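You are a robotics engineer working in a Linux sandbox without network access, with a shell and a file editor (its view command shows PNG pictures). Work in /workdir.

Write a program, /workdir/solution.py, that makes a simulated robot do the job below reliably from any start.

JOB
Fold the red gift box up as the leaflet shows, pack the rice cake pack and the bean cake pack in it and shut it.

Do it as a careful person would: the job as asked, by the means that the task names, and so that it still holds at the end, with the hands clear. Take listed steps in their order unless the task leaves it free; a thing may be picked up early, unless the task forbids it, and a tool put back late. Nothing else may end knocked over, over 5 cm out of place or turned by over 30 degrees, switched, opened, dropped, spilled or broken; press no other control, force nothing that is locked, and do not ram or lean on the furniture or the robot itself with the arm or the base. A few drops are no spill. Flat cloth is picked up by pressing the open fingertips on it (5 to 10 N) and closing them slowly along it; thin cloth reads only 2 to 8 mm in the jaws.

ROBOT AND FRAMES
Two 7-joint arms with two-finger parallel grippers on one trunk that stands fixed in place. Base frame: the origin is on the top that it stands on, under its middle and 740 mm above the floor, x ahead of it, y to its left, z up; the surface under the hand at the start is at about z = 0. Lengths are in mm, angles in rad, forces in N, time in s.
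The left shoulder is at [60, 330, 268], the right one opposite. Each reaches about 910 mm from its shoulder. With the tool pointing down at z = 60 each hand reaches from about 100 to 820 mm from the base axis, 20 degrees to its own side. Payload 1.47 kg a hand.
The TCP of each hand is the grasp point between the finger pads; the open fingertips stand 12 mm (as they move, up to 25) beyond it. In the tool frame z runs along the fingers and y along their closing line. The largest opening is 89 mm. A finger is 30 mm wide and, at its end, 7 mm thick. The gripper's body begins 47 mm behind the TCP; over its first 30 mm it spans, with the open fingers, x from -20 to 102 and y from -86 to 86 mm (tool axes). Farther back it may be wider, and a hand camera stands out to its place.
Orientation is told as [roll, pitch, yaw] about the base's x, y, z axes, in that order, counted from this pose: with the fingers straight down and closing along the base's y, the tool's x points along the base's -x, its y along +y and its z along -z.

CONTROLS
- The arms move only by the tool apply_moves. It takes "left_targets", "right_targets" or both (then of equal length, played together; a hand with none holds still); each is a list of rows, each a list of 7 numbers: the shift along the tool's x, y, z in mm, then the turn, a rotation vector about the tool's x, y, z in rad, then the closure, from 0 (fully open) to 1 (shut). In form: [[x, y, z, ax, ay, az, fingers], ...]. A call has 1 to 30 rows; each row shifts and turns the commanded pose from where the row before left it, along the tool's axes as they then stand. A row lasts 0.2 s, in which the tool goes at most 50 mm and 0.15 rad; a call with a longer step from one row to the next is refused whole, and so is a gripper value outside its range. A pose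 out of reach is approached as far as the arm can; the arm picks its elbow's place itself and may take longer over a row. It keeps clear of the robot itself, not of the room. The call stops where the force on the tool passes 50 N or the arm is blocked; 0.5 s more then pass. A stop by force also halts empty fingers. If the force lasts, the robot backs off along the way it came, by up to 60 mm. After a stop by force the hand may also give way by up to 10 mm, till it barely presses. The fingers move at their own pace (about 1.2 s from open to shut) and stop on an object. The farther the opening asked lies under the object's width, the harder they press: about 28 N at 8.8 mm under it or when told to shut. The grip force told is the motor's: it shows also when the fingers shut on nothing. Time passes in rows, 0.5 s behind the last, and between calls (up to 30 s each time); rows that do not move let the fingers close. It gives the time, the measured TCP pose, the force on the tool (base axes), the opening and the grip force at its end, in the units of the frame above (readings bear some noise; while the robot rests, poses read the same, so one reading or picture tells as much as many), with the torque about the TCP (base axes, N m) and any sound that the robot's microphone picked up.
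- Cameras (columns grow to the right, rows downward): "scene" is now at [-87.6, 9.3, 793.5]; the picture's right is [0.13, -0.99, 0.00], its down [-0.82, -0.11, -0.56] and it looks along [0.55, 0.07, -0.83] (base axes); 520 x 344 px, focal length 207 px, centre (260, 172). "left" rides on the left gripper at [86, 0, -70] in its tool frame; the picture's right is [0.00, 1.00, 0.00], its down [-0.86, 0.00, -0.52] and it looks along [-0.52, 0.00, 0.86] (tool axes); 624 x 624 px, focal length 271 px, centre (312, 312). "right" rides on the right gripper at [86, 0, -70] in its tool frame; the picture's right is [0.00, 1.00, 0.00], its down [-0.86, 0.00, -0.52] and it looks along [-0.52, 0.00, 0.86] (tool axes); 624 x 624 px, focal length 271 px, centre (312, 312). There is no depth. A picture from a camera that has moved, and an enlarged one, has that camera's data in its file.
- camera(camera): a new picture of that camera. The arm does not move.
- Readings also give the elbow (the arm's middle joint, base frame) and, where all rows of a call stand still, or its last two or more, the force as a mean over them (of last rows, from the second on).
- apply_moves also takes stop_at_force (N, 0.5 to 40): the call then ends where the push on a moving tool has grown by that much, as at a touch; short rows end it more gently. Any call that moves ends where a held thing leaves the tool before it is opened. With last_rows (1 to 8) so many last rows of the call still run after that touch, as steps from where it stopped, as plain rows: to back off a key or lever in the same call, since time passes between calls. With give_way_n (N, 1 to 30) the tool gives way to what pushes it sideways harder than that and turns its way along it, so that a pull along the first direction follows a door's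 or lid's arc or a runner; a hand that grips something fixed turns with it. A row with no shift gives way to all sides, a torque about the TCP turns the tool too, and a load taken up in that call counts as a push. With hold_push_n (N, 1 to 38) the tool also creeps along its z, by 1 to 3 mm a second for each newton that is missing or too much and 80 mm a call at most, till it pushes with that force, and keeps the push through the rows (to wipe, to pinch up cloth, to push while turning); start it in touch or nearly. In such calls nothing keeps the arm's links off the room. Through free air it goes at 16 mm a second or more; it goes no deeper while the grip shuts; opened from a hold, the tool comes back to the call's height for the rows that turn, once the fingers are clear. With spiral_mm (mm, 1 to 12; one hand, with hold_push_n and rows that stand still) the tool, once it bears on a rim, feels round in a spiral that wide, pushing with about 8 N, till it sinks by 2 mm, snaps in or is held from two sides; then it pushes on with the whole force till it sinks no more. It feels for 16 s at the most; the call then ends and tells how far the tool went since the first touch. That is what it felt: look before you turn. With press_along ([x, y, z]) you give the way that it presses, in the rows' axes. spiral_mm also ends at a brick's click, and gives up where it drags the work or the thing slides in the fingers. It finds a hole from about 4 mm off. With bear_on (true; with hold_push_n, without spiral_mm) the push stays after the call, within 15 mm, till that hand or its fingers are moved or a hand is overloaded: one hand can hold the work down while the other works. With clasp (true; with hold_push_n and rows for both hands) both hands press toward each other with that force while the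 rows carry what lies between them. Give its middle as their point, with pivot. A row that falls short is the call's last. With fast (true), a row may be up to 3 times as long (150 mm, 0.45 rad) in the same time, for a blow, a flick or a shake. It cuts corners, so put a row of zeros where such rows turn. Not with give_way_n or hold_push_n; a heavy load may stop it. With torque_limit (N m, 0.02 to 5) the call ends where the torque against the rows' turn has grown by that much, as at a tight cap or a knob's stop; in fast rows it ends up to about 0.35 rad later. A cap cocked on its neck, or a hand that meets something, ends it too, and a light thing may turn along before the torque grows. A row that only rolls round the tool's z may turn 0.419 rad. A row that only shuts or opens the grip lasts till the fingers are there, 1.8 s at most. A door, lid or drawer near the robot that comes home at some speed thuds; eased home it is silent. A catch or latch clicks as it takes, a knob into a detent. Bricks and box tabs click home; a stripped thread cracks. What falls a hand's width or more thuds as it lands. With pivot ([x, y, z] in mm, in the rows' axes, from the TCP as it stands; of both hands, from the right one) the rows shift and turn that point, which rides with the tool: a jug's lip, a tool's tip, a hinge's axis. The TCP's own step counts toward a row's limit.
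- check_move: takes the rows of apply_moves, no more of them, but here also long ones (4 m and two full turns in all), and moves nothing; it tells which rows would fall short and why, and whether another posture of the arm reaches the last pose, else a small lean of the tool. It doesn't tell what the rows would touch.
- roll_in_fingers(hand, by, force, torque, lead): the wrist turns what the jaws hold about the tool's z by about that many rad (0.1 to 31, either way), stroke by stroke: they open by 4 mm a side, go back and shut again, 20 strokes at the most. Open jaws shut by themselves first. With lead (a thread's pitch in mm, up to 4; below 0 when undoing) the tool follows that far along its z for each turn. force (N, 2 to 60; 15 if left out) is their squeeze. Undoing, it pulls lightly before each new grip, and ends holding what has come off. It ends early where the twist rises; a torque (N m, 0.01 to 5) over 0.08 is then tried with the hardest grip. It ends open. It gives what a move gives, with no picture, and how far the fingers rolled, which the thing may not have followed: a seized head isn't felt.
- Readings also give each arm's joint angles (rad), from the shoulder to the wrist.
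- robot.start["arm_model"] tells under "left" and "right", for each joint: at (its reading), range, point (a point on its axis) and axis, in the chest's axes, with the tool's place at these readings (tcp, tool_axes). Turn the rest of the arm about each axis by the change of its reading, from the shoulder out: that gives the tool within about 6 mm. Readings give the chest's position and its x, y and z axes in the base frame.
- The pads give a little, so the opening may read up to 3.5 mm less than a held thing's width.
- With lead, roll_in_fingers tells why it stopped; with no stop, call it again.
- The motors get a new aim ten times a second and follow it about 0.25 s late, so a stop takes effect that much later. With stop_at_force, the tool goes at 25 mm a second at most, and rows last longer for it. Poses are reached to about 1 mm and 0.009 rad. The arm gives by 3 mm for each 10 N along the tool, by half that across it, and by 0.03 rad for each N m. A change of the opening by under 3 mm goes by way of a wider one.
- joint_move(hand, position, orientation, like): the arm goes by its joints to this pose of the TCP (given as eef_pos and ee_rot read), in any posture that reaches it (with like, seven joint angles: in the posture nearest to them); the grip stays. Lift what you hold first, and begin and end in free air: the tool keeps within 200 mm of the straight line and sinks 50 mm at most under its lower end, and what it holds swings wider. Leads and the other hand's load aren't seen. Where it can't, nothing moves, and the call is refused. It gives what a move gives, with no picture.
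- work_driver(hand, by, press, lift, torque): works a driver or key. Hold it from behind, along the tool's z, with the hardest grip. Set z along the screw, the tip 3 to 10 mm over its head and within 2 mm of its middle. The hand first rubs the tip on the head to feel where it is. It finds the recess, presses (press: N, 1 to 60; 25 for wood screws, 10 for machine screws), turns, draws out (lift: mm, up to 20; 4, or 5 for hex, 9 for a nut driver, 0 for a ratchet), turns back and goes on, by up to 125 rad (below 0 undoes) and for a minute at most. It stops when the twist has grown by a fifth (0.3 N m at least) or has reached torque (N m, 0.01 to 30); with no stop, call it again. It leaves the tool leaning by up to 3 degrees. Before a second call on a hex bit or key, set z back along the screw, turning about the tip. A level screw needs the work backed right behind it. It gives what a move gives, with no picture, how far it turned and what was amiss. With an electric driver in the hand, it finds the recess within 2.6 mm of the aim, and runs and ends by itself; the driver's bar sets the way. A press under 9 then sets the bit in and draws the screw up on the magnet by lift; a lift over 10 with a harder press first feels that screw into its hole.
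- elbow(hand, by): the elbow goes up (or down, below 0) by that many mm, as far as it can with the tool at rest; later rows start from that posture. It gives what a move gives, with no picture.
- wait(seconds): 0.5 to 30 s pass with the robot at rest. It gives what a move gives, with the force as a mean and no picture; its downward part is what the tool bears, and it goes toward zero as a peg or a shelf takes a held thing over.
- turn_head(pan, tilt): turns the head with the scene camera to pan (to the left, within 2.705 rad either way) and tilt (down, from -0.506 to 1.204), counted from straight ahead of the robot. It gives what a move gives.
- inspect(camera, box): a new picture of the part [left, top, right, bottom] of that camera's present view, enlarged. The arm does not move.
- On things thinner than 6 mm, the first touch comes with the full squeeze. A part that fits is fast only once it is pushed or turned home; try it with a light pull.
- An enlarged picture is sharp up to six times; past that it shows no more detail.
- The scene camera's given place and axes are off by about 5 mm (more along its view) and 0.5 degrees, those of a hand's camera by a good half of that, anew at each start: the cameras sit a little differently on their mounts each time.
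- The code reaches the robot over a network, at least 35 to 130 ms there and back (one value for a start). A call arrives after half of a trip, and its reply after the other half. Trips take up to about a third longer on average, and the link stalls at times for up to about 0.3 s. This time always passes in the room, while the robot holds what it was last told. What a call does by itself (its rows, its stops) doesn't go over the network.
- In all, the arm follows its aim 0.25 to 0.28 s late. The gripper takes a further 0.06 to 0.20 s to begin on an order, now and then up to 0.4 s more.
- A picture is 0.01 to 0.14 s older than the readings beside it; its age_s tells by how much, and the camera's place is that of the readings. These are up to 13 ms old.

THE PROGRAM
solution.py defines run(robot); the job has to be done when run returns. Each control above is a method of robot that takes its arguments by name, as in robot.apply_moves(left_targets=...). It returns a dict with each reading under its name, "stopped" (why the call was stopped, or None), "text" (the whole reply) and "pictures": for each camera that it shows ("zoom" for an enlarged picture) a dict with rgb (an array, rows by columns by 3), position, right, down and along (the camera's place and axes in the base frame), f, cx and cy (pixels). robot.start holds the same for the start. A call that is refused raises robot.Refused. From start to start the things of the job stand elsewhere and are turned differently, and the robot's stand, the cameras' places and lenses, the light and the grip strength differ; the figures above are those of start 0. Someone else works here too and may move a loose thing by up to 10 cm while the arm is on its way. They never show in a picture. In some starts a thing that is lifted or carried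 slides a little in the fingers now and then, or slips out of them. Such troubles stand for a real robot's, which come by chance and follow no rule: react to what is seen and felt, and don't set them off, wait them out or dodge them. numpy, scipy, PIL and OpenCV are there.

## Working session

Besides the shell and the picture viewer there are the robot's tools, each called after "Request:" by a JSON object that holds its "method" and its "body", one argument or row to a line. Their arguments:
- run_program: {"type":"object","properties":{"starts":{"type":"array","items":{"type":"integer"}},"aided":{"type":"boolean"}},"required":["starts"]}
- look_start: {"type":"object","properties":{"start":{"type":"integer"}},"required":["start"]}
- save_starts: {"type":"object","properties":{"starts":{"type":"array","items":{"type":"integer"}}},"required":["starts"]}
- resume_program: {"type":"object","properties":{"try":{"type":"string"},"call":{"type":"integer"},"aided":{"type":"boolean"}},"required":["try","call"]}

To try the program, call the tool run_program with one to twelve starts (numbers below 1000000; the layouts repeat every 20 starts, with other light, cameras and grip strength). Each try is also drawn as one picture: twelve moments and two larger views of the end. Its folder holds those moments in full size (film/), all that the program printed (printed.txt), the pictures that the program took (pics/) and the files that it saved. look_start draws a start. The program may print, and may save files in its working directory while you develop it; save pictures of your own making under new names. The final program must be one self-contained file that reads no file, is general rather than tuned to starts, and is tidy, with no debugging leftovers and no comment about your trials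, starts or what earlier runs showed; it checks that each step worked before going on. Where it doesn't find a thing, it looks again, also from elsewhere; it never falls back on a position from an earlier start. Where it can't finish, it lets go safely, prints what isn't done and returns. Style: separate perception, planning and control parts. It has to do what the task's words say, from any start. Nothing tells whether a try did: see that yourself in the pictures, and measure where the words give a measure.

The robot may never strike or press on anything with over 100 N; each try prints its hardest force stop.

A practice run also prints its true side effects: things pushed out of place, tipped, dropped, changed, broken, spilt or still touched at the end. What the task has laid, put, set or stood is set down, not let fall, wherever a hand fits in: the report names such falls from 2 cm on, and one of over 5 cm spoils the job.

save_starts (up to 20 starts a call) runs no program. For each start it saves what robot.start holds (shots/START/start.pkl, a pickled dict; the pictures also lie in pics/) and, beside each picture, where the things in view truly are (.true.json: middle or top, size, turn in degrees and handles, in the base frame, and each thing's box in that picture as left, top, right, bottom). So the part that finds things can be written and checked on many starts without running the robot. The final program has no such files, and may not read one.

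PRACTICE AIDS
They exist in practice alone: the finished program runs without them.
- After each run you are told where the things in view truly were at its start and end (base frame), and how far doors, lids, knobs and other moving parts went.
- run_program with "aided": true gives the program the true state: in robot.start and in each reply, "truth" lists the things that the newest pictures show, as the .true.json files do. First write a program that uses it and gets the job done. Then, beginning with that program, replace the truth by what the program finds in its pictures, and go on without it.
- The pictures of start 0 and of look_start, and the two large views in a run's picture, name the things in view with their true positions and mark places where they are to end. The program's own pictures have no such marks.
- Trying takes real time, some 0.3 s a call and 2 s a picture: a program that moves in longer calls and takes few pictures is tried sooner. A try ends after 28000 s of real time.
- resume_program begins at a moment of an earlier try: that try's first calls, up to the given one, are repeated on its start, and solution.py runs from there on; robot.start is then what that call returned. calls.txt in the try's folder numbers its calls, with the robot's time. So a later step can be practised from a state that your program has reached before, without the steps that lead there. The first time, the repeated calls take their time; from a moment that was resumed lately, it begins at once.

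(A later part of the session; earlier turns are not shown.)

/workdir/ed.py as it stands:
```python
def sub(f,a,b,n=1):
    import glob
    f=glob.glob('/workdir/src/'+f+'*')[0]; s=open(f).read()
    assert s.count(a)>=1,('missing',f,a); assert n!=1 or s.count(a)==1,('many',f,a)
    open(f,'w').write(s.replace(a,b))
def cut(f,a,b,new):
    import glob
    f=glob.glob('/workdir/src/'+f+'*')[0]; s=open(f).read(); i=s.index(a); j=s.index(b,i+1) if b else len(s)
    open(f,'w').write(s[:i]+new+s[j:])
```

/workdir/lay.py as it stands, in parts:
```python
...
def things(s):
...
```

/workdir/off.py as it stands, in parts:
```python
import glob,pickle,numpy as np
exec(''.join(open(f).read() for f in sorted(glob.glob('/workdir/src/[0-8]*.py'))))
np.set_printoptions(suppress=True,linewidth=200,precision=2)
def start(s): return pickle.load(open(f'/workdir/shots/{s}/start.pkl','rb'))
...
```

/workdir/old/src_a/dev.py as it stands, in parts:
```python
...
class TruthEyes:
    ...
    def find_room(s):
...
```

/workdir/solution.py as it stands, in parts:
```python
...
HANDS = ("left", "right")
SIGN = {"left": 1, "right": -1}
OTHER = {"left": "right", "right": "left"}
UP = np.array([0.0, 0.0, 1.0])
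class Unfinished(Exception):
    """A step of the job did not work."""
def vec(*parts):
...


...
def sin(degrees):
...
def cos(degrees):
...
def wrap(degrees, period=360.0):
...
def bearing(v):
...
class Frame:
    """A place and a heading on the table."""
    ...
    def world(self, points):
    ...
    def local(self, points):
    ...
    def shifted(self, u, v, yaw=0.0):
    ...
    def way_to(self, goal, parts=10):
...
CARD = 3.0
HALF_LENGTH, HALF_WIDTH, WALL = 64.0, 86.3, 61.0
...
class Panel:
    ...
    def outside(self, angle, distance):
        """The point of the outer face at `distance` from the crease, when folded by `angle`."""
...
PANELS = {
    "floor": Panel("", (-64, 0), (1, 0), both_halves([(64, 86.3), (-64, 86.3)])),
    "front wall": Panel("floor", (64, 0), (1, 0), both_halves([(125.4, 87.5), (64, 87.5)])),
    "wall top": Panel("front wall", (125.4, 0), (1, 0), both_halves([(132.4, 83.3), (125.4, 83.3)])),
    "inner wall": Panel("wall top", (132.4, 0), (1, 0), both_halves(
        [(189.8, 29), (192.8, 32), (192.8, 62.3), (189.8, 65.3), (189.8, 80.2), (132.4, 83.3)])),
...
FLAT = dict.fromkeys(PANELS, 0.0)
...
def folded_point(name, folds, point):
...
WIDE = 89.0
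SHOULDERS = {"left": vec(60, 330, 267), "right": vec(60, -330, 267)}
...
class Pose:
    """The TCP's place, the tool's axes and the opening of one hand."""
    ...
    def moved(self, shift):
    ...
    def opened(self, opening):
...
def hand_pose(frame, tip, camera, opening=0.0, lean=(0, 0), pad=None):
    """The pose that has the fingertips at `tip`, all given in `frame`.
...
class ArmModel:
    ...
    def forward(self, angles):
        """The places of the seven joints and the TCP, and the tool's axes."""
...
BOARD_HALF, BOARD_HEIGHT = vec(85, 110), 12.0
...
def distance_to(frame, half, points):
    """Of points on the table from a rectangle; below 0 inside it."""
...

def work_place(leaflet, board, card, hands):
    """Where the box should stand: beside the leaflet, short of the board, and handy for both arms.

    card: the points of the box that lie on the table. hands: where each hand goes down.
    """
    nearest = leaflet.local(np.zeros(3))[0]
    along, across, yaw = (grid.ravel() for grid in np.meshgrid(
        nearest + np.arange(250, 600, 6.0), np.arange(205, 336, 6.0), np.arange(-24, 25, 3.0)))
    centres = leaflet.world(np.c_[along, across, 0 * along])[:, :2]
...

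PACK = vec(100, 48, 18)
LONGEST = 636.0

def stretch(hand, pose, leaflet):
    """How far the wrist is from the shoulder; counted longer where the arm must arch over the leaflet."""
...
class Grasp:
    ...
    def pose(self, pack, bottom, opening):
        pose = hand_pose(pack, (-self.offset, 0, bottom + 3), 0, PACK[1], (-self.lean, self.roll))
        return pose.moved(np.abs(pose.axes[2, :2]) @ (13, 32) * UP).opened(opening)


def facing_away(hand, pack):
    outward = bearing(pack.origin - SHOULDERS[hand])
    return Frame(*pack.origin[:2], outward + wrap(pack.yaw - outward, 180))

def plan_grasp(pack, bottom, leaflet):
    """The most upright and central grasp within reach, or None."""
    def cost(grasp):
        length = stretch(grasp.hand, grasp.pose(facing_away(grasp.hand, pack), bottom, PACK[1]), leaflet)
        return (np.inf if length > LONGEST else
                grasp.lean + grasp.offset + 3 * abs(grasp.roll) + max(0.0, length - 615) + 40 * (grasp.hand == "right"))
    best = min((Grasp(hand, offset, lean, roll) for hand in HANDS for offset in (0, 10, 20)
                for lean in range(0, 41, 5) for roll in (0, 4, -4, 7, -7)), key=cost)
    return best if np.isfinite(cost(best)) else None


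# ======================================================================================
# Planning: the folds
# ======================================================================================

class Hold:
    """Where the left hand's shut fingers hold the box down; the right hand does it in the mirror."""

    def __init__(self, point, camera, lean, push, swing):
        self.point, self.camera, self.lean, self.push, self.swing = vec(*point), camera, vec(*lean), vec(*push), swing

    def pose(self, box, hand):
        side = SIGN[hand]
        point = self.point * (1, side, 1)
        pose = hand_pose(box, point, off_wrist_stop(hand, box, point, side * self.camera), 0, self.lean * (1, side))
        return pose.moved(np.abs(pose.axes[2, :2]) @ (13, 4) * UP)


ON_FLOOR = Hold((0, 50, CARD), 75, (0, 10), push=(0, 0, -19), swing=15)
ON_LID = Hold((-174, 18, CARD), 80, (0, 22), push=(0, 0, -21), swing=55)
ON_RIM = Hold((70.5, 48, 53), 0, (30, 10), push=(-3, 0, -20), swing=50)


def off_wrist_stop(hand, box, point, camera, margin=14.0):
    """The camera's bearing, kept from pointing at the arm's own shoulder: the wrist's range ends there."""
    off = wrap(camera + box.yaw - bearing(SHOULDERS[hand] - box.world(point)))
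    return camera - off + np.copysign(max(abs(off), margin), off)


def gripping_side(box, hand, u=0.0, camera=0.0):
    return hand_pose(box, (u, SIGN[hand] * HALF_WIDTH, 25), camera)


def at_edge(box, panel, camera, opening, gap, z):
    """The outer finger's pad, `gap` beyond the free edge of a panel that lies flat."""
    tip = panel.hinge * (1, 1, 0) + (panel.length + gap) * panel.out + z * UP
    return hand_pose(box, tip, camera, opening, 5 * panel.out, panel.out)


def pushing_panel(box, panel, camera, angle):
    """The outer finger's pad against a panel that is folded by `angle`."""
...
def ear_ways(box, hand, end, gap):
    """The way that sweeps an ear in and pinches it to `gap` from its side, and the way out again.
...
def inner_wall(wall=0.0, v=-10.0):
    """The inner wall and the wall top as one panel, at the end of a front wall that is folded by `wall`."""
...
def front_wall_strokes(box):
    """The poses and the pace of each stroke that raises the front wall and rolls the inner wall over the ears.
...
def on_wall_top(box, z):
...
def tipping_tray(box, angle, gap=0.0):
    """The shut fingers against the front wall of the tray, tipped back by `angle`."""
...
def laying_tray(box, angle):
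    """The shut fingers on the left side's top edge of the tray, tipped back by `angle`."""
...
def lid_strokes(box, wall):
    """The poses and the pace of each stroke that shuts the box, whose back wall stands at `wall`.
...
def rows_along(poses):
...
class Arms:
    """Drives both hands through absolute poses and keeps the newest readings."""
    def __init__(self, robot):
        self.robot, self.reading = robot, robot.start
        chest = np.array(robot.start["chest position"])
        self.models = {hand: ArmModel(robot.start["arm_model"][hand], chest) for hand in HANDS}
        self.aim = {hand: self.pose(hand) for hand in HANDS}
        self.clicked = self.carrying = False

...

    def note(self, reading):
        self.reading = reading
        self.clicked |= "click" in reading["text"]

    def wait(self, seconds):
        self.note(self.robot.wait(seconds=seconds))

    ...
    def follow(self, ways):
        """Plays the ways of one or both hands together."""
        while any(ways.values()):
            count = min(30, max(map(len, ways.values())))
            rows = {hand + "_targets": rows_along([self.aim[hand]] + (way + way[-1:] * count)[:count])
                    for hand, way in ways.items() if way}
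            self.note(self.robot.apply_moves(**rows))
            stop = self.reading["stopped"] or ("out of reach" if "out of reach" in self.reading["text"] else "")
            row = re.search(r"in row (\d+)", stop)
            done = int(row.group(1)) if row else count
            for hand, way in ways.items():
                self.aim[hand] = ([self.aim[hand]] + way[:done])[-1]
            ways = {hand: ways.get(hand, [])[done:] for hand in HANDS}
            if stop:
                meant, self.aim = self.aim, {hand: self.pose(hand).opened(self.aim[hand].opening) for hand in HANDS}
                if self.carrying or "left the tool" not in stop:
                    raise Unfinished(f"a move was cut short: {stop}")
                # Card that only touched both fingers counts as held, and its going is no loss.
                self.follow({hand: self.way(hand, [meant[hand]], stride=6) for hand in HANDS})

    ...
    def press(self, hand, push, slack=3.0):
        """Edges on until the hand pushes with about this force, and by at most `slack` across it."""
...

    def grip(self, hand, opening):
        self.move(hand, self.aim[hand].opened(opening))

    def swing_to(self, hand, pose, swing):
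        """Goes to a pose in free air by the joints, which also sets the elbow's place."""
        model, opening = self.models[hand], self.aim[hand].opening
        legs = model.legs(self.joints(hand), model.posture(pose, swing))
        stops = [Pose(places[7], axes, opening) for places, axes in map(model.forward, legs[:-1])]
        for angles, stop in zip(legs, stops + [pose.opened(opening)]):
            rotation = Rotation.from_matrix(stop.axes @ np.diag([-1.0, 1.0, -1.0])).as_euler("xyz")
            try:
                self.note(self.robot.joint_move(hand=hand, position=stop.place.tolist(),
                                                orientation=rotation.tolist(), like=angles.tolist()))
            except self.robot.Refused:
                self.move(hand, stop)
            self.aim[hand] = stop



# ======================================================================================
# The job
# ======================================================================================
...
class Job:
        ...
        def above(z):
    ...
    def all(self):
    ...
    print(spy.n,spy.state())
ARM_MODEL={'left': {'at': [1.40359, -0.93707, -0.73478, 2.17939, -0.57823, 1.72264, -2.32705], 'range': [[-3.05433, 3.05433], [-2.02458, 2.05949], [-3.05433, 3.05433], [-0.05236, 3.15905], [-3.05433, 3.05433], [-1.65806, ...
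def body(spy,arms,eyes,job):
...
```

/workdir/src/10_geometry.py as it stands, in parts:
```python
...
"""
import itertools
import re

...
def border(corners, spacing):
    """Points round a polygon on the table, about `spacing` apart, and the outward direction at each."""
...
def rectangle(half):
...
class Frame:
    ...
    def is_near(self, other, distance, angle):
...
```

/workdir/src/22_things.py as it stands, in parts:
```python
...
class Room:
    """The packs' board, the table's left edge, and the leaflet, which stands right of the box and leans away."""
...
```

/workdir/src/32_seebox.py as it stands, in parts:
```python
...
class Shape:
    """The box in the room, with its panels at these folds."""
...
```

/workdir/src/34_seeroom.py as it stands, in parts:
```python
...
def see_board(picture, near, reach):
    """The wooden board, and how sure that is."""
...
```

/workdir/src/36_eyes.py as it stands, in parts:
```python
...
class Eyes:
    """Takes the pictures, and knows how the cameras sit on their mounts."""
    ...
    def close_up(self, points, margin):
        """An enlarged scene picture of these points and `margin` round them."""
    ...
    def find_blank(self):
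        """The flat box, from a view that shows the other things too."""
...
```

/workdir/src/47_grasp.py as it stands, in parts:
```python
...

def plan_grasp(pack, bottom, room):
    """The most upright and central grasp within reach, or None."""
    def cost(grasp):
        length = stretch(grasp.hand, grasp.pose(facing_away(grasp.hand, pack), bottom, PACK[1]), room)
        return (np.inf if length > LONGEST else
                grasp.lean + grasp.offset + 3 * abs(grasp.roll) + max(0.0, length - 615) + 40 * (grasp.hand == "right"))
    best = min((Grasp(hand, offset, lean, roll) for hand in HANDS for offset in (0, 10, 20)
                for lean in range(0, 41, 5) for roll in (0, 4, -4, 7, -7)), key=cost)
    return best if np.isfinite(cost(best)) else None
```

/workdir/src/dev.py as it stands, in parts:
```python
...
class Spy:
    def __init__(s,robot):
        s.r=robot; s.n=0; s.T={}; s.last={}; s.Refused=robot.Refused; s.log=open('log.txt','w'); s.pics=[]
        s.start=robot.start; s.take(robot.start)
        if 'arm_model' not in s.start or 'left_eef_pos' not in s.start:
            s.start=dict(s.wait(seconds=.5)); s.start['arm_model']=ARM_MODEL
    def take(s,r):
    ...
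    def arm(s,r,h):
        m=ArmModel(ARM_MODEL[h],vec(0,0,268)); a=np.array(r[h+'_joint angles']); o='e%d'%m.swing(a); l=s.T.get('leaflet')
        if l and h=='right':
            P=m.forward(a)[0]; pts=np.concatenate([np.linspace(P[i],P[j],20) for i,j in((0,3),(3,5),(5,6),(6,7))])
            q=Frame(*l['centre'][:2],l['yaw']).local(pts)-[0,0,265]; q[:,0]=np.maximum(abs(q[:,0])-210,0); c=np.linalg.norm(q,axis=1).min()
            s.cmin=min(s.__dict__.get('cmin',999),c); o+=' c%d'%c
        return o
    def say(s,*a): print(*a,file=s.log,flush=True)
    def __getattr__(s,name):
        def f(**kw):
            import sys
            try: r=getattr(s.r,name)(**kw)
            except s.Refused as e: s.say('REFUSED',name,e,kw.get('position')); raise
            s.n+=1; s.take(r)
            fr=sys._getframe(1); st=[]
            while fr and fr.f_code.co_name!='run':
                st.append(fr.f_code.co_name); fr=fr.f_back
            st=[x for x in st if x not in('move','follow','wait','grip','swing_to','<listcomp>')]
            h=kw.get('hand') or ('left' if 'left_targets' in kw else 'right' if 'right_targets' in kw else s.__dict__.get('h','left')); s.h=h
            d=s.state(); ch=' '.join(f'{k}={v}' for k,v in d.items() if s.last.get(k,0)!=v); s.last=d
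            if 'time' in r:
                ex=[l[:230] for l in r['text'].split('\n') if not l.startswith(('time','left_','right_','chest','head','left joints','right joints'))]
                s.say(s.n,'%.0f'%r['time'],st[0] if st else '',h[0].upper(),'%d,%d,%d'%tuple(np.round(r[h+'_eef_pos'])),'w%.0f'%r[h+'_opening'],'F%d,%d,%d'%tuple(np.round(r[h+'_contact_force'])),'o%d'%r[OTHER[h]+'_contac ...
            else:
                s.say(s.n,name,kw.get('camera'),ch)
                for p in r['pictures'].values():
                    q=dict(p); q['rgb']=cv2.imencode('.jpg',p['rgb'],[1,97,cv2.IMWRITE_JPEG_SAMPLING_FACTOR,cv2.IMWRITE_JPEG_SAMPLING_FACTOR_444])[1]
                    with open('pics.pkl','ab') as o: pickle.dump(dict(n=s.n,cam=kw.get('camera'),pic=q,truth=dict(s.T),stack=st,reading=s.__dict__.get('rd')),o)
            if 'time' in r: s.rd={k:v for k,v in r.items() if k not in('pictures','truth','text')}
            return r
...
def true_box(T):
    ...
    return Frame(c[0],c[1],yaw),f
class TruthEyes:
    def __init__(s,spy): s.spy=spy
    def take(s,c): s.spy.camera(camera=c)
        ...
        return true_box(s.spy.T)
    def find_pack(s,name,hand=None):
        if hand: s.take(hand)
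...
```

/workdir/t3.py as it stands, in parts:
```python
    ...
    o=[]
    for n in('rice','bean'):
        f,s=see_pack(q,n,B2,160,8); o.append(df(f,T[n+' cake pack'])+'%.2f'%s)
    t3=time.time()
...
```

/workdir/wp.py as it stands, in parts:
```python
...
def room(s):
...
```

```bash
cd /workdir && cat > src/70_job.py <<'EOF'
# ======================================================================================
# The job: moves that the steps share
# ======================================================================================

CLEAR, OVER_LEAFLET = 130.0, LEAFLET_TOP[2] + 45
SWING = {"left": 35.0, "right": 0.0}
PARKED = {"left": (330, 420), "right": (330, -390)}
TRIES = 4


class Bench:
    """Both hands at the box, and what is known of it."""

    def __init__(self, arms, eyes):
        self.arms, self.eyes = arms, eyes
        self.box = self.room = self.holding = None
        self.folds = dict(FLAT)

    def look(self, *changed):
        seen = self.eyes.find_box(self.box, self.folds, changed)
        if not seen:
            raise Unfinished("the box is not seen")
        self.box, self.folds = seen

    def look_again(self, *changed):
        """Looks for the box, if need be farther round with the hands out of the way, and from above."""
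        for make_way, reach in [(lambda: None, 112), (lambda: [self.park(hand) for hand in HANDS], 240),
                                (lambda: self.stand_by("left"), 240)]:
            make_way()
            seen = self.eyes.find_box(self.box, self.folds, changed, reach)
            if seen:
                self.box, self.folds = seen
                return
        raise Unfinished("the box is not found again")

    def until(self, act, worked, *changed):
        """Does act(attempt) and looks at the changed panels, until it has worked."""
        trouble = "it does not stay as it should"
        for attempt in range(TRIES):
            try:
                act(attempt)
            except Unfinished as failure:
                trouble = failure
                self.back_off()
            self.look_again(*changed)
            if worked():
                return
        raise Unfinished(trouble)

    def back_off(self):
        """Lets go and lifts both hands, the one that holds the box down last."""
        for hand in sorted(HANDS, key=lambda hand: bool(self.holding) and self.holding[0] == hand):
            with contextlib.suppress(Unfinished):
                if self.arms.carrying == hand and self.arms.grips(hand):
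                    self.arms.lower(hand, self.arms.aim[hand].tip()[2])
                if self.arms.carrying == hand:
                    self.arms.carrying = None
                if self.arms.grips(hand):
                    self.arms.grip(hand, min(WIDE, self.arms.pose(hand).opening + 12))
                self.rise(hand, self.headroom(), stride=12)

    def headroom(self):
        return max(CLEAR, 30 + folded_point("floor", self.folds, (HALF_LENGTH, 0, WALL))[2])

    def rise(self, hand, height=CLEAR, **pace):
        aim = self.arms.aim[hand]
        if self.holding and self.holding[0] == hand:
            self.holding = None
        if aim.tip()[2] < height - 1:
            self.arms.move(hand, aim.moved((height - aim.tip()[2]) * UP), **pace)

    def hover(self, hand, pose, height=CLEAR, swing=None):
        """Goes through free air to above `pose`."""
        arms, swing = self.arms, SWING[hand] if swing is None else swing
        gate = self.room and leaflet_gate(self.room, arms.aim[hand], pose, OVER_LEAFLET)
        self.rise(hand, min(height, 200) if gate else height)
        if gate:
            arms.swing_to(hand, gate, SWING[hand])
        arms.swing_to(hand, pose.moved(max(0.0, height - pose.tip()[2]) * UP), swing)
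        if abs(arms.aim[hand].opening - pose.opening) > 1:
            arms.grip(hand, pose.opening)

    def approach(self, hand, plan, height=CLEAR, swing=None):
        """Hovers over the pose that `plan` gives for the box, and sees that the box is still there."""
        for _ in range(TRIES):
            pose = plan(self.box)
            self.hover(hand, pose, height, swing)
            self.look()
            if np.linalg.norm(plan(self.box).place - pose.place) < 8:
                return plan(self.box)
        raise Unfinished("the box does not stay in its place")

    def wait_at(self, hand, pose, height):
        if np.linalg.norm(pose.place - self.arms.aim[hand].place) > 20:
            self.hover(hand, pose, height)

    def stand_by(self, hand):
        self.wait_at(hand, hand_pose(self.box, (40, SIGN[hand] * 150, 200), 0), 200)

    def park(self, hand):
        self.wait_at(hand, hand_pose(Frame(*PARKED[hand], 0), OVER_LEAFLET * UP, 0), 200 if self.room else OVER_LEAFLET)

    def hold(self, hand, how):
        if self.holding == (hand, how):
            return
        self.stand_by(OTHER[hand])
        pose = self.approach(hand, lambda box: how.pose(box, hand), self.headroom(), how.swing if hand == "left" else 15)
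        self.arms.move(hand, pose.moved(10 * UP))
        self.arms.move(hand, pose.moved(-3 * UP), stride=4)
        self.arms.press(hand, self.box.axes @ how.push, slack=3.5)
        self.holding = hand, how

    def take_side(self, hand, **how):
        self.arms.move(hand, self.approach(hand, lambda box: gripping_side(box, hand, **how).opened(60)))
        self.arms.grip(hand, 0)

    def let_go(self, hand):
        self.arms.grip(hand, 50)
        self.rise(hand)

    def drag(self, hand, poses, force):
        """Presses the fingertips on a thing at the first of these poses and draws it along the others."""
        self.arms.move(hand, poses[0].moved(6 * UP))
        self.arms.press(hand, -force * UP)
        deeper = self.arms.aim[hand].place - poses[0].place
        self.arms.move(hand, *[pose.moved(deeper) for pose in poses[1:]], stride=10, twist=0.08)
        self.rise(hand, 60)

    def slide_box(self, needs):
        """Brings the box to a place with room for the next steps, by its left side if that is up."""
        def slide(_):
            if self.folds["left side"] < 60:
                self.approach("left", dragging_blank, 80)
                self.drag("left", [dragging_blank(box) for box in [self.box] + self.box.way_to(goal)], 8)
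            else:
                self.stand_by("right")
                self.take_side("left")
                self.arms.move("left", *[gripping_side(box, "left") for box in self.box.way_to(goal)])
                self.let_go("left")
            self.box = goal
        goal = work_place(self.room, *needs)
        if not self.box.is_near(goal, 10, 3):
            self.until(slide, lambda: self.box.is_near(goal, 12, 4))

    def prise_up(self, hand, panel, camera, opening, angle):
        """Lifts a flat panel by the friction of a pad on its edge."""
        arms, out = self.arms, self.box.axes @ panel.out
        start, *slide = (at_edge(self.box, panel, camera, opening, gap, z) for gap, z in [(7, 10), (7, -0.5), (0, -0.5)])
        arms.move(hand, start)
        arms.move(hand, *slide, stride=4)
        arms.press(hand, -9 * out, slack=6)
        self.box = self.box.shifted(*(arms.pose(hand).tip(out) - slide[-1].tip(out)) @ out * panel.out[:2])
        arms.move(hand, *[arms.aim[hand].moved(panel.length * ((cos(a) - 1) * out + sin(a) * UP)) for a in [2, *steps(0, angle, 5)]])
        arms.move(hand, arms.aim[hand].moved(29 * out), stride=12)


# ======================================================================================
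# The job: its steps
# ======================================================================================

class Job(Bench):
    def __init__(self, arms, eyes):
        super().__init__(arms, eyes)
        self.packed = []

    def steps(self):
        return [("finding the things", self.survey), ("folding the sides up", self.fold_sides),
                ("folding the ears in", self.fold_ears), ("rolling the front wall over", self.fold_front_wall),
                ("folding the back wall up", self.fold_back_wall), ("folding the wings and the flap in", self.fold_wings),
                ("packing the cakes", self.pack_cakes), ("shutting the lid", self.shut_lid)]

    # ---- finding the things

    def survey(self):
        for hand in HANDS:
            self.park(hand)
        self.box = blank = self.eyes.find_blank()
        self.room = self.eyes.find_room(blank)
        self.calibrate("left", [(70, 0, 75, 150), (-30, 0, 60, 110), (20, 10, -100, 150)])
        self.room = self.eyes.find_room(blank)
        self.slide_box(ROOM_FOR_TRAY)
        self.stand_by("left")
        self.calibrate("right", [(40, -50, 0, 150), (0, -70, 90, 130), (0, -50, -75, 130)])

    def calibrate(self, hand, views):
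        """Looks at the flat box from several sides, which shows how the cameras sit on their mounts."""
        for _ in range(TRIES):
            pictures = [self.eyes.close_up(Shape(self.box, FLAT).points, 20)]
            for u, v, camera, height in views:
                self.hover(hand, hand_pose(self.box, (u, v, height), camera), 100)
                pictures.append(self.eyes.take(hand))
            if self.eyes.calibrate(pictures, self.box):
                return self.look_again()
            self.stand_by(hand)
            self.look_again()
        raise Unfinished("the cameras do not agree on the box")

    # ---- folding

    def crease(self, hand, name, hold, camera, most, seconds, least):
        """Bends a panel to `most` for some seconds, so that it stays at `least` or more."""
        arms, panel = self.arms, PANELS[name]

        def bend(attempt):
            def pushing(angle):
                return pushing_panel(self.box, panel, bearing_off_stop, angle)
            self.hold(OTHER[hand], hold)
            bearing_off_stop = off_wrist_stop(hand, self.box, panel.outside(0, panel.length), camera)
            self.approach(hand, lambda _: pushing(20), self.headroom())
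            far = most + 3 * attempt * (self.folds[name] > least - 15)
            if self.folds[name] < 20:
                self.prise_up(hand, panel, bearing_off_stop, 55, 50)
            away = self.box.axes @ panel.out
            arms.move(hand, pushing(21).moved(8 * away), stride=12)
            arms.move(hand, *map(pushing, steps(11, far, 10)))
            arms.wait(seconds)
            arms.move(hand, *map(pushing, steps(far, far - 30, 15)), pushing(min(120, far - 30)).moved(0.4 * far * away + 16 * UP), stride=15)
            self.rise(hand, 100)
            self.folds[name] = least + 7
        self.until(bend, lambda: self.folds[name] >= least, name)

    def fold_sides(self):
        for hand in HANDS:
            self.crease(hand, hand + " side", ON_FLOOR, camera=0, most=140, seconds=4, least=70)

    def fold_ear(self, hand, end, gap):
        name = f"{hand} {'front' if end > 0 else 'back'} ear"

        def sweep_in(attempt):
            tight = gap - 2 * attempt * (self.folds[name] > 70)
            self.hold(OTHER[hand], ON_FLOOR)
            self.approach(hand, lambda box: ear_ways(box, hand, end, tight)[0][0], 85)
            (start, *sweep), (*back, up) = ear_ways(self.box, hand, end, tight)
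            self.arms.move(hand, start)
            self.arms.move(hand, *sweep, stride=9)
            self.arms.wait(2)
            self.arms.move(hand, *back, stride=12)
            self.arms.move(hand, up)
            self.folds[name] = 89
        self.until(sweep_in, lambda: self.folds[name] >= 80, name)

    def fold_ears(self):
        for hand, gap in (("right", 19), ("left", 16)):
            for end in (1, -1):
                self.fold_ear(hand, end, gap)

    def fold_front_wall(self):
        arms = self.arms

        def roll(_):
            self.stand_by("left")
            self.take_side("right", u=-30, camera=180)
            arms.move("right", arms.aim["right"].moved(-5 * UP))
            self.approach("left", lambda box: at_edge(box, inner_wall(), 90, WIDE, 7, 0), swing=0)
            self.prise_up("left", inner_wall(), 90, WIDE, 55)
            arms.grip("left", 0)
            for poses, pace in front_wall_strokes(self.box):
                arms.move("left", *poses, **pace)
            self.let_go("right")
            arms.move("right", on_wall_top(self.box, 110), on_wall_top(self.box, 76))
            arms.move("right", on_wall_top(self.box, 64), stride=4)
            arms.press("right", self.box.axes @ vec(-1, 0, -25))
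            arms.grip("left", 30)
            arms.press("right", self.box.axes @ vec(-2, 0, -34))
            arms.wait(2)
            self.rise("right")
            self.rise("left")
            self.folds.update({"front wall": 90, "wall top": 87, "inner wall": 93, "left side": 89, "right side": 89})
        arms.clicked = False
        self.until(roll, lambda: arms.clicked and self.folds["front wall"] > 84, "front wall")

    def fold_back_wall(self):
        """Creases the back wall by tipping the tray over it, which leaves the lid flat for the next step."""
        def tip(_):
            self.hold("right", ON_LID)
            arms.move("left", self.approach("left", lambda box: tipping_tray(box, 0, 10), self.headroom(), swing=0))
            for first in (-6, 26, 58):
                arms.move("left", *[tipping_tray(self.box, angle) for angle in steps(first, first + 32, 6)])
            arms.wait(2)
            arms.move("left", *[tipping_tray(self.box, angle) for angle in steps(90, 45, 9)], tipping_tray(self.box, 45, 20))
            self.stand_by("left")
            self.folds["floor"] = 40
        arms = self.arms
        self.slide_box(ROOM_FOR_WINGS)
        self.until(tip, lambda: self.folds["floor"] > 28, "floor")

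    def fold_wings(self):
        def lay_tray(_):
            self.stand_by("right")
            tilt = self.folds["floor"]
            self.approach("left", lambda box: laying_tray(box, tilt + 20), 190)
            for first, last in ((tilt + 26, 0.7 * tilt), (0.7 * tilt, 0)):
                self.arms.move("left", *[laying_tray(self.box, angle) for angle in steps(first, last, 6)])
            self.rise("left")
            self.folds.update({"floor": 0, "back wall": self.folds["back wall"] + tilt - 3})
        self.crease("left", "left wing", ON_LID, camera=0, most=163, seconds=4, least=88)
        self.crease("right", "flap", ON_LID, camera=-90, most=100, seconds=0.5, least=40)
        self.crease("right", "right wing", ON_LID, camera=0, most=163, seconds=4, least=88)
        self.until(lay_tray, lambda: self.folds["floor"] < 5, "floor", "back wall")
        self.folds["floor"] = 0.0
        self.slide_box(ROOM_FOR_LID)

    # ---- packing

    def in_box(self, pack):
        return np.all(np.abs(self.box.local(pack.origin)[:2]) < (50, 70))

    def bottom(self, pack):
        """The height of what a pack at this place lies on."""
        if self.in_box(pack):
            return CARD + PACK[2] * len(self.packed)
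        return BOARD_TOP if distance_to(self.room.board, BOARD_HALF, pack.origin[:2]) < 0 else 0.0

    def locate(self, name):
        """Looks for a pack on the board, on the way from there and at the box: from afar, then from above."""
        places = [self.room.board, *self.room.board.way_to(self.box, 2)]
        for hand in HANDS:
            self.park(hand)
        self.room.board = self.eyes.find_board(self.room.board) or self.room.board
        for hand, place in itertools.product((None, "left"), places):
            if hand:
                self.hover(hand, looking_at(hand, place), 190, swing=0)
            pack = self.eyes.find_pack(name, place, 170, self.bottom, hand)
            if pack:
                return pack
        raise Unfinished(f"the {name} cake pack is not found")

    def close_in(self, hand, name, pack, plan):
        """Goes to just above the pose that `plan` gives for a pack, and sees that it is still there."""
        self.rise(hand, 190)
        self.hover(hand, plan(pack), 90, swing=0)
        self.arms.move(hand, plan(pack).moved(45 * UP))
        seen = self.eyes.find_pack(name, pack, 40, self.bottom, hand)
        seen = seen and Frame(*seen.origin[:2], pack.yaw + wrap(seen.yaw - pack.yaw, 180))
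        if not seen or not seen.is_near(pack, 25, 12):
            raise Unfinished(f"the {name} cake pack has left its place")
        return seen

    def tow(self, name, pack):
        """Draws and turns a pack that lies too far away to be grasped."""
        others = [self.locate(other) for other in CAKES if other not in (name, *self.packed)]
        tow = plan_tow(pack, self.bottom(pack), self.room, others)
        if not tow:
            raise Unfinished(f"the {name} cake pack is out of reach")
        hand, pack, goal, plan = tow
        pack = self.close_in(hand, name, pack, plan)
        self.drag(hand, [plan(place) for place in [pack] + pack.way_to(goal)], 5)

    def carry_in(self, name):
        arms, pack = self.arms, self.locate(name)
        for _ in range(2):
            if not plan_grasp(pack, self.bottom(pack), self.room):
                self.tow(name, pack)
                pack = self.locate(name)
        bottom, level = self.bottom(pack), self.bottom(self.box)
        grasp = plan_grasp(pack, bottom, self.room)
        if not grasp:
            raise Unfinished(f"the {name} cake pack is out of reach")
        hand, squeeze = grasp.hand, PACK[1] - 8
        pack = self.close_in(hand, name, facing_away(hand, pack), lambda place: grasp.pose(place, bottom, 72))
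        arms.move(hand, grasp.pose(pack, bottom + 35, 72), grasp.pose(pack, bottom, 72), stride=15)
        arms.grip(hand, squeeze)
        if not arms.grips(hand):
            raise Unfinished(f"the {name} cake pack is not in the fingers")
        arms.carrying = hand
        self.rise(hand, 85, stride=15)
        self.approach(hand, lambda box: grasp.pose(grasp.place_in(box), 80, squeeze), 80)
        place = grasp.place_in(self.box)
        held = self.eyes.find_pack(name, place, 32, lambda _: 80, hand) or place
        arms.move(hand, grasp.pose(place.shifted(-place.local(held.origin)[0], 0), 72, squeeze))
        arms.lower(hand, 72 - level + 8)
        arms.carrying = None
        arms.grip(hand, PACK[1] + 10)
        self.rise(hand)

    def pack_cakes(self):
        def lies_in_box(name):
            self.hover("left", hand_pose(self.box, (-9, 0, CLEAR), -90, 58), CLEAR)
            pack = self.eyes.find_pack(name, self.box, 48, self.bottom, "left")
            return pack and lets_lid_shut(self.box, pack)
        packs = {name: self.locate(name) for name in CAKES}
        for name in packing_order(packs, self.room):
            self.until(lambda _: self.carry_in(name), lambda: lies_in_box(name))
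            self.packed.append(name)

    # ---- shutting

    def shut_lid(self):
        def shut(_):
            self.hold("left", ON_RIM)
            self.look()
            strokes = lid_strokes(self.box, min(self.folds["back wall"], 60))
            if self.folds["lid"] > 70 and self.folds["flap"] > 75:
                strokes = strokes[-3:]
            self.hover("right", strokes[0][0][0], 190)
            for poses, pace in strokes:
                self.arms.move("right", *poses, **pace)
            self.arms.wait(3)
            for hand in ("right", "left"):
                self.stand_by(hand)
            self.folds.update({"back wall": 89, "lid": 91, "flap": 88})
        self.until(shut, lambda: self.folds["back wall"] + self.folds["lid"] > 175 and self.folds["flap"] > 60, "back wall", "lid", "flap")


EOF
cat > src/90_run.py <<'EOF'
def run(robot):
    job = Job(Arms(robot), Eyes(robot))
    steps_left = job.steps()
    try:
        while steps_left:
            steps_left[0][1]()
            del steps_left[0]
        print("The box is folded, packed and shut.")
    except (Unfinished, robot.Refused) as failure:
        with contextlib.suppress(robot.Refused):
            job.back_off()
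        print(f"Stopped, as {failure}. Not done: {', '.join(name for name, _ in steps_left)}.")
EOF
python3 - <<'EOF'
from ed import *
sub('10','import itertools\n','import contextlib\nimport itertools\n')
sub('22','PACK = vec(100, 48, 18)\n','CAKES, PACK = ("rice", "bean"), vec(100, 48, 18)\n')
sub('36','''    def find_pack(''','''    def find_board(self, near):
        board, sure = see_board(self.close_up(near.origin[None], 230), near, 108)
        return board if sure > 0.45 else None

    def find_pack(''')
sub('45','''def work_place(''','''def leaflet_gate(room, first, last, height):
    """The pose that takes a hand over the leaflet between these two, or None if they are on one side of it."""
    behind, before = sorted((room.ridge.local(pose.place) for pose in (first, last)), key=lambda place: place[1])
    if behind[1] < 80 < before[1]:
        return hand_pose(room.ridge, ((2 * behind[0] + before[0]) / 3, 110, height), 0)
    return None


def work_place(''')
sub('47','''        return pose.moved(np.abs(pose.axes[2, :2]) @ (13, 32) * UP).opened(opening)
''','''        return pose.moved(np.abs(pose.axes[2, :2]) @ (13, 32) * UP).opened(opening)

    def place_in(self, box):
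        """The pack's place: well behind the flap's way, and so that a leaning hand clears the side."""
        return box.shifted(-9, 0, -90 * SIGN[self.hand]).shifted(0.7 * self.offset, 0)
''')
sub('47','def plan_grasp(pack, bottom, room):','def plan_grasp(pack, bottom, room, spare=0.0):')
sub('47','length > LONGEST else','length > LONGEST - spare else')
sub('47','''    return best if np.isfinite(cost(best)) else None
''','''    return best if np.isfinite(cost(best)) else None


def pack_border(pack):
    return pack.world(border(rectangle(PACK / 2), 12)[0])


def plan_tow(pack, bottom, room, others):
    """The hand, the pack's frame before and after, and the hand's pose on it, for the least tow into reach; or None."""
    def towing(place):
        return dragging(place, bottom + PACK[2], -90, 60, 38)

    def is_free(place):
        rim = pack_border(place)[:, :2]
        return (stretch(hand, towing(place), room) < LONGEST and all(distance_to(other, PACK[:2] / 2, rim).min() > 10 for other in others)
                and (bottom == 0 or distance_to(room.board, BOARD_HALF + (-10, 15), rim).max() < 0))
    hand = min(HANDS, key=lambda hand: np.linalg.norm(pack.origin - SHOULDERS[hand]))
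    across = bearing(SHOULDERS[hand] - pack.origin) - 90
    pack = Frame(*pack.origin[:2], across + wrap(pack.yaw - across, 180))
    for move in sorted(itertools.product((0, -15, 15), range(0, 161, 20), range(-75, 76, 15)), key=np.linalg.norm):
        goal = pack.shifted(*move)
        if all(map(is_free, pack.way_to(goal, 3))) and plan_grasp(goal, bottom, room, spare=12):
            return hand, pack, goal, towing
    return None


def packing_order(packs, room):
    """As the task names them, but of packs that must be towed the nearer one first."""
    return sorted(packs, key=lambda name: 0 if plan_grasp(packs[name], BOARD_TOP, room) else np.linalg.norm(packs[name].origin))


def lets_lid_shut(box, pack):
    u, v, _ = box.local(pack_border(pack)).T
    return u.min() > -62 and u.max() < 30 and np.abs(v).max() < 76


def looking_at(hand, place):
    """A pose within reach from which the hand's camera sees this place."""
    way = (place.origin - SHOULDERS[hand])[:2]
    beyond = max(0.0, np.linalg.norm(way) - 600)
    return hand_pose(Frame(*place.origin[:2], bearing(way)), (-beyond, 0, 190), 0, WIDE, (-min(beyond / 5, 45), 0))

''')
sub('50','''def gripping_side(''','''def dragging(thing, top, camera, opening, lean=0.0):
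    """The open fingertips on the top of a thing, the hand leaning to its left."""
    return hand_pose(thing, (0, 0, top + 13 * sin(lean)), camera, opening, (0, lean))


def dragging_blank(box):
    return dragging(box.shifted(0, 0), CARD, -90, 84)


def gripping_side(''')
sub('60','self.clicked = self.carrying = False','self.clicked, self.carrying = False, None')
sub('60','''    def note(''','''    def grips(self, hand):
        """Whether something keeps the fingers from closing as far as they were told."""
        return self.pose(hand).opening > self.aim[hand].opening + 1.5

    def note(''')
sub('60','''                meant, self.aim = self.aim, {hand: self.pose(hand).opened(self.aim[hand].opening) for hand in HANDS}
''','''                meant = self.aim
                self.take_stop()
''')
sub('60','''    def wait(''','''    def take_stop(self):
        """After a stop, both hands go on from where they are."""
        self.aim = {hand: self.pose(hand).opened(self.aim[hand].opening) for hand in HANDS}

    def wait(''')
sub('60','''    def grip(''','''    def lower(self, hand, depth):
        """Goes down by at most `depth`, until the hand or its load touches."""
        way = self.way(hand, [self.aim[hand].moved(-depth * UP)], stride=max(4.0, depth / 29))
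        self.note(self.robot.apply_moves(**{hand + "_targets": rows_along([self.aim[hand]] + way)}, stop_at_force=3))
        self.aim[hand] = way[-1]
        if self.reading["stopped"]:
            self.take_stop()

    def grip(''')
sub('60','''            self.aim[hand] = stop
''','''            self.aim[hand] = stop
            if self.reading["stopped"]:
                self.take_stop()
                raise Unfinished(f"a move was cut short: {self.reading['stopped']}")

''')
s=open('src/dev.py').read()
s=s[:s.index('class TruthEyes')]+'''class DevEyes(Eyes):
    def find_box(s,box,folds,changed=(),reach=112):
        s.robot.meta=dict(box=(*box.origin[:2],box.yaw),folds=dict(folds),changed=changed,errors=dict(s.errors),unsure=dict(s.unsure))
        r=Eyes.find_box(s,box,folds,changed,reach); o='LOOK '
        if r and 'red gift box' in s.robot.T:
            tb,tf=true_box(s.robot.T); o+='err %.1f,%.1f,%.1f '%(*tb.local(r[0].origin)[:2],wrap(r[0].yaw-tb.yaw))+' '.join('%s %.0f/%.0f'%(n,r[1][n],tf[n]) for n in changed)
        elif r: o+='%.1f,%.1f,%.1f '%(*r[0].origin[:2],r[0].yaw)+' '.join('%s %.0f'%(n,r[1][n]) for n in changed)
        s.robot.say(o,'share %.2f'%LAST[0],'' if r else 'NOT SEEN'); return r
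    def find_pack(s,name,near,reach,bottom,hand=None):
        s.robot.meta=dict(name=name,near=(*near.origin[:2],near.yaw),reach=reach,bottom=bottom(near),errors=dict(s.errors))
        r=Eyes.find_pack(s,name,near,reach,bottom,hand); t=s.robot.T.get(name+' cake pack')
        s.robot.say('PACK',name,hand,'NOT SEEN' if not r else 'err %.0f,%.0f,%.0f'%(*(r.origin[:2]-t['centre'][:2]),wrap(r.yaw-t['yaw'],180)) if t else '%.0f,%.0f,%.0f'%(*r.origin[:2],r.yaw),'sure %.2f'%LAST[0]); return r
    def calibrate(s,pictures,box):
        r=Eyes.calibrate(s,pictures,box); s.robot.say('CALIB',r,np.round(100*np.array(LAST[:len(pictures)])),*s.errors.values()); return r
LAST=[0]
def _keep(f,k):
    def g(*a): r=f(*a); LAST.insert(0,k(r)); return r
    return g
share_seen=_keep(share_seen,lambda r:r); see_pack=_keep(see_pack,lambda r:r[1])
def run(robot):
    spy=Spy(robot); arms=Arms(spy); eyes=DevEyes(spy); job=Job(arms,eyes); notes=[]
    def note(e,*a): Exception.__init__(e,*a); notes.append('%d:%s'%(spy.n,str(e)[-60:])); spy.say('TROUBLE',e)
    Unfinished.__init__=note
    def steps(first=0,last=8):
        for i,(n,f) in list(enumerate(job.steps()))[first:last]:
            spy.say('STEP',i,spy.n,n)
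            if job.box: print(i,spy.n,repr(dump(job)),file=open('states.txt','a'),flush=True)
            f()
    try:
        body(spy,arms,eyes,job,steps); print('DONE',end=' ')
    except (Unfinished,robot.Refused) as e:
        print('FAILED',end=' '); spy.say('FAILED',e); job.back_off()
    print(spy.n,*notes[:4])
def dump(job):
    F=lambda f:[float(x) for x in(*f.origin[:2],f.yaw)]
    return dict(box=F(job.box),room=[F(f) for f in(job.room.leaflet,job.room.board,job.room.edge)],folds={k:float(v) for k,v in job.folds.items()},errors={k:v.tolist() for k,v in job.eyes.errors.items()},
      aim={h:(p.place.tolist(),p.axes.tolist(),p.opening) for h,p in job.arms.aim.items()},holding=job.holding and (job.holding[0],[ON_FLOOR,ON_LID,ON_RIM].index(job.holding[1])),packed=list(job.packed))
def load(job,d):
    job.box=Frame(*d['box']); job.room=Room(*[Frame(*f) for f in d['room']]); job.folds=d['folds']; job.eyes.errors={k:np.array(v) for k,v in d['errors'].items()}; job.eyes.unsure=dict.fromkeys(CAMERAS,.1)
    job.arms.aim={h:Pose(p,np.array(a),o) for h,(p,a,o) in d['aim'].items()}; job.holding=d['holding'] and (d['holding'][0],[ON_FLOOR,ON_LID,ON_RIM][d['holding'][1]]); job.packed=d['packed']; job.eyes.scene=job.eyes.take('scene')
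'''
s=s.replace('''            P=m.forward(a)[0]; pts=np.concatenate([np.linspace(P[i],P[j],20) for i,j in((0,3),(3,5),(5,6),(6,7))])
            q=Frame(*l['centre'][:2],l['yaw']).local(pts)-[0,0,265]; q[:,0]=np.maximum(abs(q[:,0])-210,0); c=np.linalg.norm(q,axis=1).min()
            s.cmin=min(s.__dict__.get('cmin',999),c); o+=' c%d'%c
''','''            P=m.forward(a)[0]; pts=np.concatenate([np.linspace(P[i],P[j],20) for i,j in((0,3),(3,5),(5,6),(6,7))])
            q=Frame(*l['centre'][:2],l['yaw']).local(pts)-[0,52,265]; q[:,0]=np.maximum(abs(q[:,0])-210,0); c=np.linalg.norm(q,axis=1)
            o+=' c%d%s'%(c.min(),'ufww'[c.argmin()//20])
''').replace("truth=dict(s.T),","truth=dict(s.T),meta=s.__dict__.get('meta'),").replace("s.say(s.n,name,kw.get('camera'),ch)","ch and s.say(s.n,name,kw.get('camera'),ch)").replace('''        for n in('rice','bean'):
            b=s.T.get(n+' cake pack')''','''        for n in('rice','bean','leaflet','bamboo board'):
            b=s.T.get(n+' cake pack') or s.T.get(n)''')
open('src/dev.py','w').write(s)
EOF
cat > build.py <<'EOF'
#!/usr/bin/env python3
"""build.py            -> final;  build.py "body" [run step] -> dev (state of that run's step loaded first; prints call number to resume at)"""
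import sys,glob,pickle,textwrap
s=''.join(open(f).read().strip('\n')+'\n\n\n' for f in sorted(glob.glob('/workdir/src/[0-8]*.py')))
if len(sys.argv)>1:
    s+=open('/workdir/src/dev.py').read()+'ARM_MODEL='+repr(pickle.load(open('/workdir/shots/0/start.pkl','rb'))['arm_model'])+'\n'
    body=textwrap.dedent(sys.argv[1]).strip('\n')
    if len(sys.argv)>2:
        l=[l.split(' ',2) for l in open(glob.glob(f'/workdir/runs/{sys.argv[2]}')[0]+'/states.txt') if l.startswith(sys.argv[3]+' ')][0]
        body='load(job,%s)\n'%l[2].strip()+body; print('resume at call',l[1])
    s+='def body(spy,arms,eyes,job,steps):\n'+textwrap.indent(body,'    ')+'\n'
else: s+=open('/workdir/src/90_run.py').read()
compile(s,'solution.py','exec')
open('/workdir/solution.py','w').write(s)
EOF
export OMP_NUM_THREADS=1 OPENBLAS_NUM_THREADS=1; python3 t3.py | cut -c1-70; python3 wp.py; python3 -c "
from wp import *
R=room(8); T=things(8); P=[Frame(*T[n+' cake pack']['centre'][:2],T[n+' cake pack']['yaw']) for n in CAKES]
for p,o in((P[0],[P[1]]),(P[1],[])):
    t=time.time(); r=plan_tow(p,8,R,o); print(r and (r[0],r[1].local(r[2].origin),r[2].yaw-r[1].yaw,stretch(r[0],r[3](r[1]),R),vars(plan_grasp(r[2],8,R))),time.time()-t)
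"; ./build.py "steps()"
```

```text
041_start0 [5. 4.] L (11,0,0) 0.69 E -394 0 0.70 B (13,6,-0) 0.65 (12,
041_start9 [8. 5.] L (12,5,-0) 0.75 E -397 0 0.74 B (11,10,2) 0.70 (6,
047_start1 [2. 1.] L (5,-2,-1) 0.62 E -395 -0 0.65 B (14,2,-0) 0.45 (6
047_start2 [-6. -8.] L (-1,-5,-0) 0.90 E -393 -1 0.82 B (-12,-4,1) 0.8
047_start4 [-1.  1.] L (4,-2,-0) 0.72 E -394 -0 0.74 B (6,-0,1) 0.78 (
047_start16 [15.  1.] L (20,-2,1) 0.79 E -386 0 0.75 B (20,0,0) 0.74 (
047_start6 [4. 8.] L (7,3,1) 0.73 E -399 -0 0.61 B (9,9,1) 0.77 (2,5,-
047_start14 [-4. 10.] L (7,3,1) 0.54 E -494 -45 0.93 B (2,16,2) 0.69 (
0 | (330,182,10) L199 R573 lf46 bd20 ed65 po63 | (475,166,-2) L218 R509 lf51 bd21 ed84 po150 | l0,0,0 | l0,0,0
1 | (320,204,18) L173 R606 lf41 bd30 ed47 po65 | (457,218,-3) L202 R554 lf91 bd20 ed28 po109 | l0,0,0 | l0,0,0
2 | (414,189,1) L294 R613 lf51 bd40 ed55 po98 | (486,184,1) L222 R521 lf58 bd83 ed77 po155 | l0,10,0 | l0,15,0
3 | (358,179,1) L240 R567 lf51 bd28 ed65 po68 | (478,169,-2) L220 R513 lf58 bd38 ed81 po151 | l0,15,0 | l0,0,0
4 | (364,195,3) L239 R586 lf51 bd27 ed50 po65 | (484,189,0) L221 R527 lf58 bd33 ed69 po148 | l0,0,0 | l0,0,0
5 | (374,216,15) L229 R643 lf51 bd27 ed33 po81 | (502,251,12) L215 R559 lf75 bd20 ed51 po158 | l0,0,0 | l0,0,0
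6 | (444,159,-8) L344 R597 lf51 bd59 ed86 po119 | (461,151,-8) L219 R513 lf58 bd169 ed79 po138 | l0,35,0 | l0,20,0
7 | (374,216,8) L240 R622 lf58 bd22 ed29 po69 | (471,207,-4) L218 R551 lf80 bd20 ed36 po125 | l0,0,0 | l0,10,0
8 | (399,174,7) L272 R610 lf51 bd123 ed71 po114 | (495,180,7) L221 R505 lf58 bd143 ed103 po180 | None | None
9 | (389,203,5) L261 R615 lf51 bd32 ed41 po82 | (491,206,5) L218 R532 lf58 bd56 ed69 po156 | l0,0,0 | l0,0,0
10 | (418,212,0) L298 R629 lf51 bd84 ed33 po81 | (484,206,0) L221 R543 lf58 bd147 ed52 po140 | l0,15,0 | l0,10,0
11 | (348,180,3) L227 R565 lf64 bd18 ed64 po65 | (454,157,-9) L215 R523 lf75 bd21 ed70 po128 | l0,0,0 | l0,0,0
12 | (418,190,0) L299 R613 lf51 bd55 ed55 po97 | (484,184,0) L221 R522 lf58 bd102 ed74 po151 | l0,10,0 | l0,10,0
14 | (401,-16,-47) L444 R413 lf51 bd150 ed65 po164 | (487,-116,-47) L420 R466 lf58 bd148 ed81 po239 | r0,5,0 | r0,30,0
15 | (433,204,-4) L321 R627 lf51 bd63 ed40 po91 | (474,195,-4) L222 R541 lf58 bd129 ed48 po133 | l0,35,0 | l0,15,0
16 | (328,175,7) L202 R557 lf34 bd25 ed70 po60 | (467,194,-5) L217 R542 lf81 bd19 ed45 po126 | l0,0,0 | l0,0,0
17 | (351,174,2) L233 R561 lf46 bd20 ed70 po71 | (465,160,-7) L220 R518 lf58 bd26 ed73 po137 | l0,0,0 | l0,0,0
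18 | (381,200,2) L258 R600 lf51 bd23 ed44 po72 | (489,198,2) L221 R532 lf58 bd27 ed66 po152 | l0,0,0 | l0,0,0
19 | (387,226,7) L254 R635 lf51 bd141 ed19 po70 | (495,233,7) L217 R553 lf58 bd149 ed49 po149 | l0,20,0 | l0,20,0
('left', array([0., 0., 0.]), -15.0, np.float64(545.0401556208291), {'hand': 'left', 'offset': 0, 'lean': 20, 'roll': 7}) 0.06499648094177246
('left', array([ 0., 60.,  0.]), -30.0, np.float64(643.8256774710146), {'hand': 'left', 'offset': 0, 'lean': 40, 'roll': 7}) 0.5901834964752197
```

```bash
cd /workdir && python3 - <<'EOF'
from ed import *
sub('47','dragging(place, bottom + PACK[2], -90, 60, 38)','dragging(place.shifted(0, 3), bottom + PACK[2], -90, 60, 43)')
sub('47','''        if all(map(is_free, pack.way_to(goal, 3))) and plan_grasp(goal, bottom, room, spare=12):
''','''        grasp = all(map(is_free, [pack] + pack.way_to(goal, 3))) and plan_grasp(goal, bottom, room, spare=10)
        if grasp and not grasp.roll:
''')
EOF
export OMP_NUM_THREADS=1 OPENBLAS_NUM_THREADS=1; python3 -c "
from wp import *
R=room(8); T=things(8); P=[Frame(*T[n+' cake pack']['centre'][:2],T[n+' cake pack']['yaw']) for n in CAKES]
for p,o in((P[0],[P[1]]),(P[1],[])):
    t=time.time(); r=plan_tow(p,8,R,o); print(r and (r[0],r[1].local(r[2].origin),r[2].yaw-r[1].yaw,stretch(r[0],r[3](r[1]),R),vars(plan_grasp(r[2],8,R))),time.time()-t)
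"; ./build.py "steps()"
```

```text
('left', array([0., 0., 0.]), -30.0, np.float64(531.5712090655703), {'hand': 'left', 'offset': 0, 'lean': 35, 'roll': 0}) 0.4390232563018799
('left', array([ 0., 60.,  0.]), -45.0, np.float64(629.8756522728498), {'hand': 'left', 'offset': 0, 'lean': 40, 'roll': 0}) 1.2165849208831787
```

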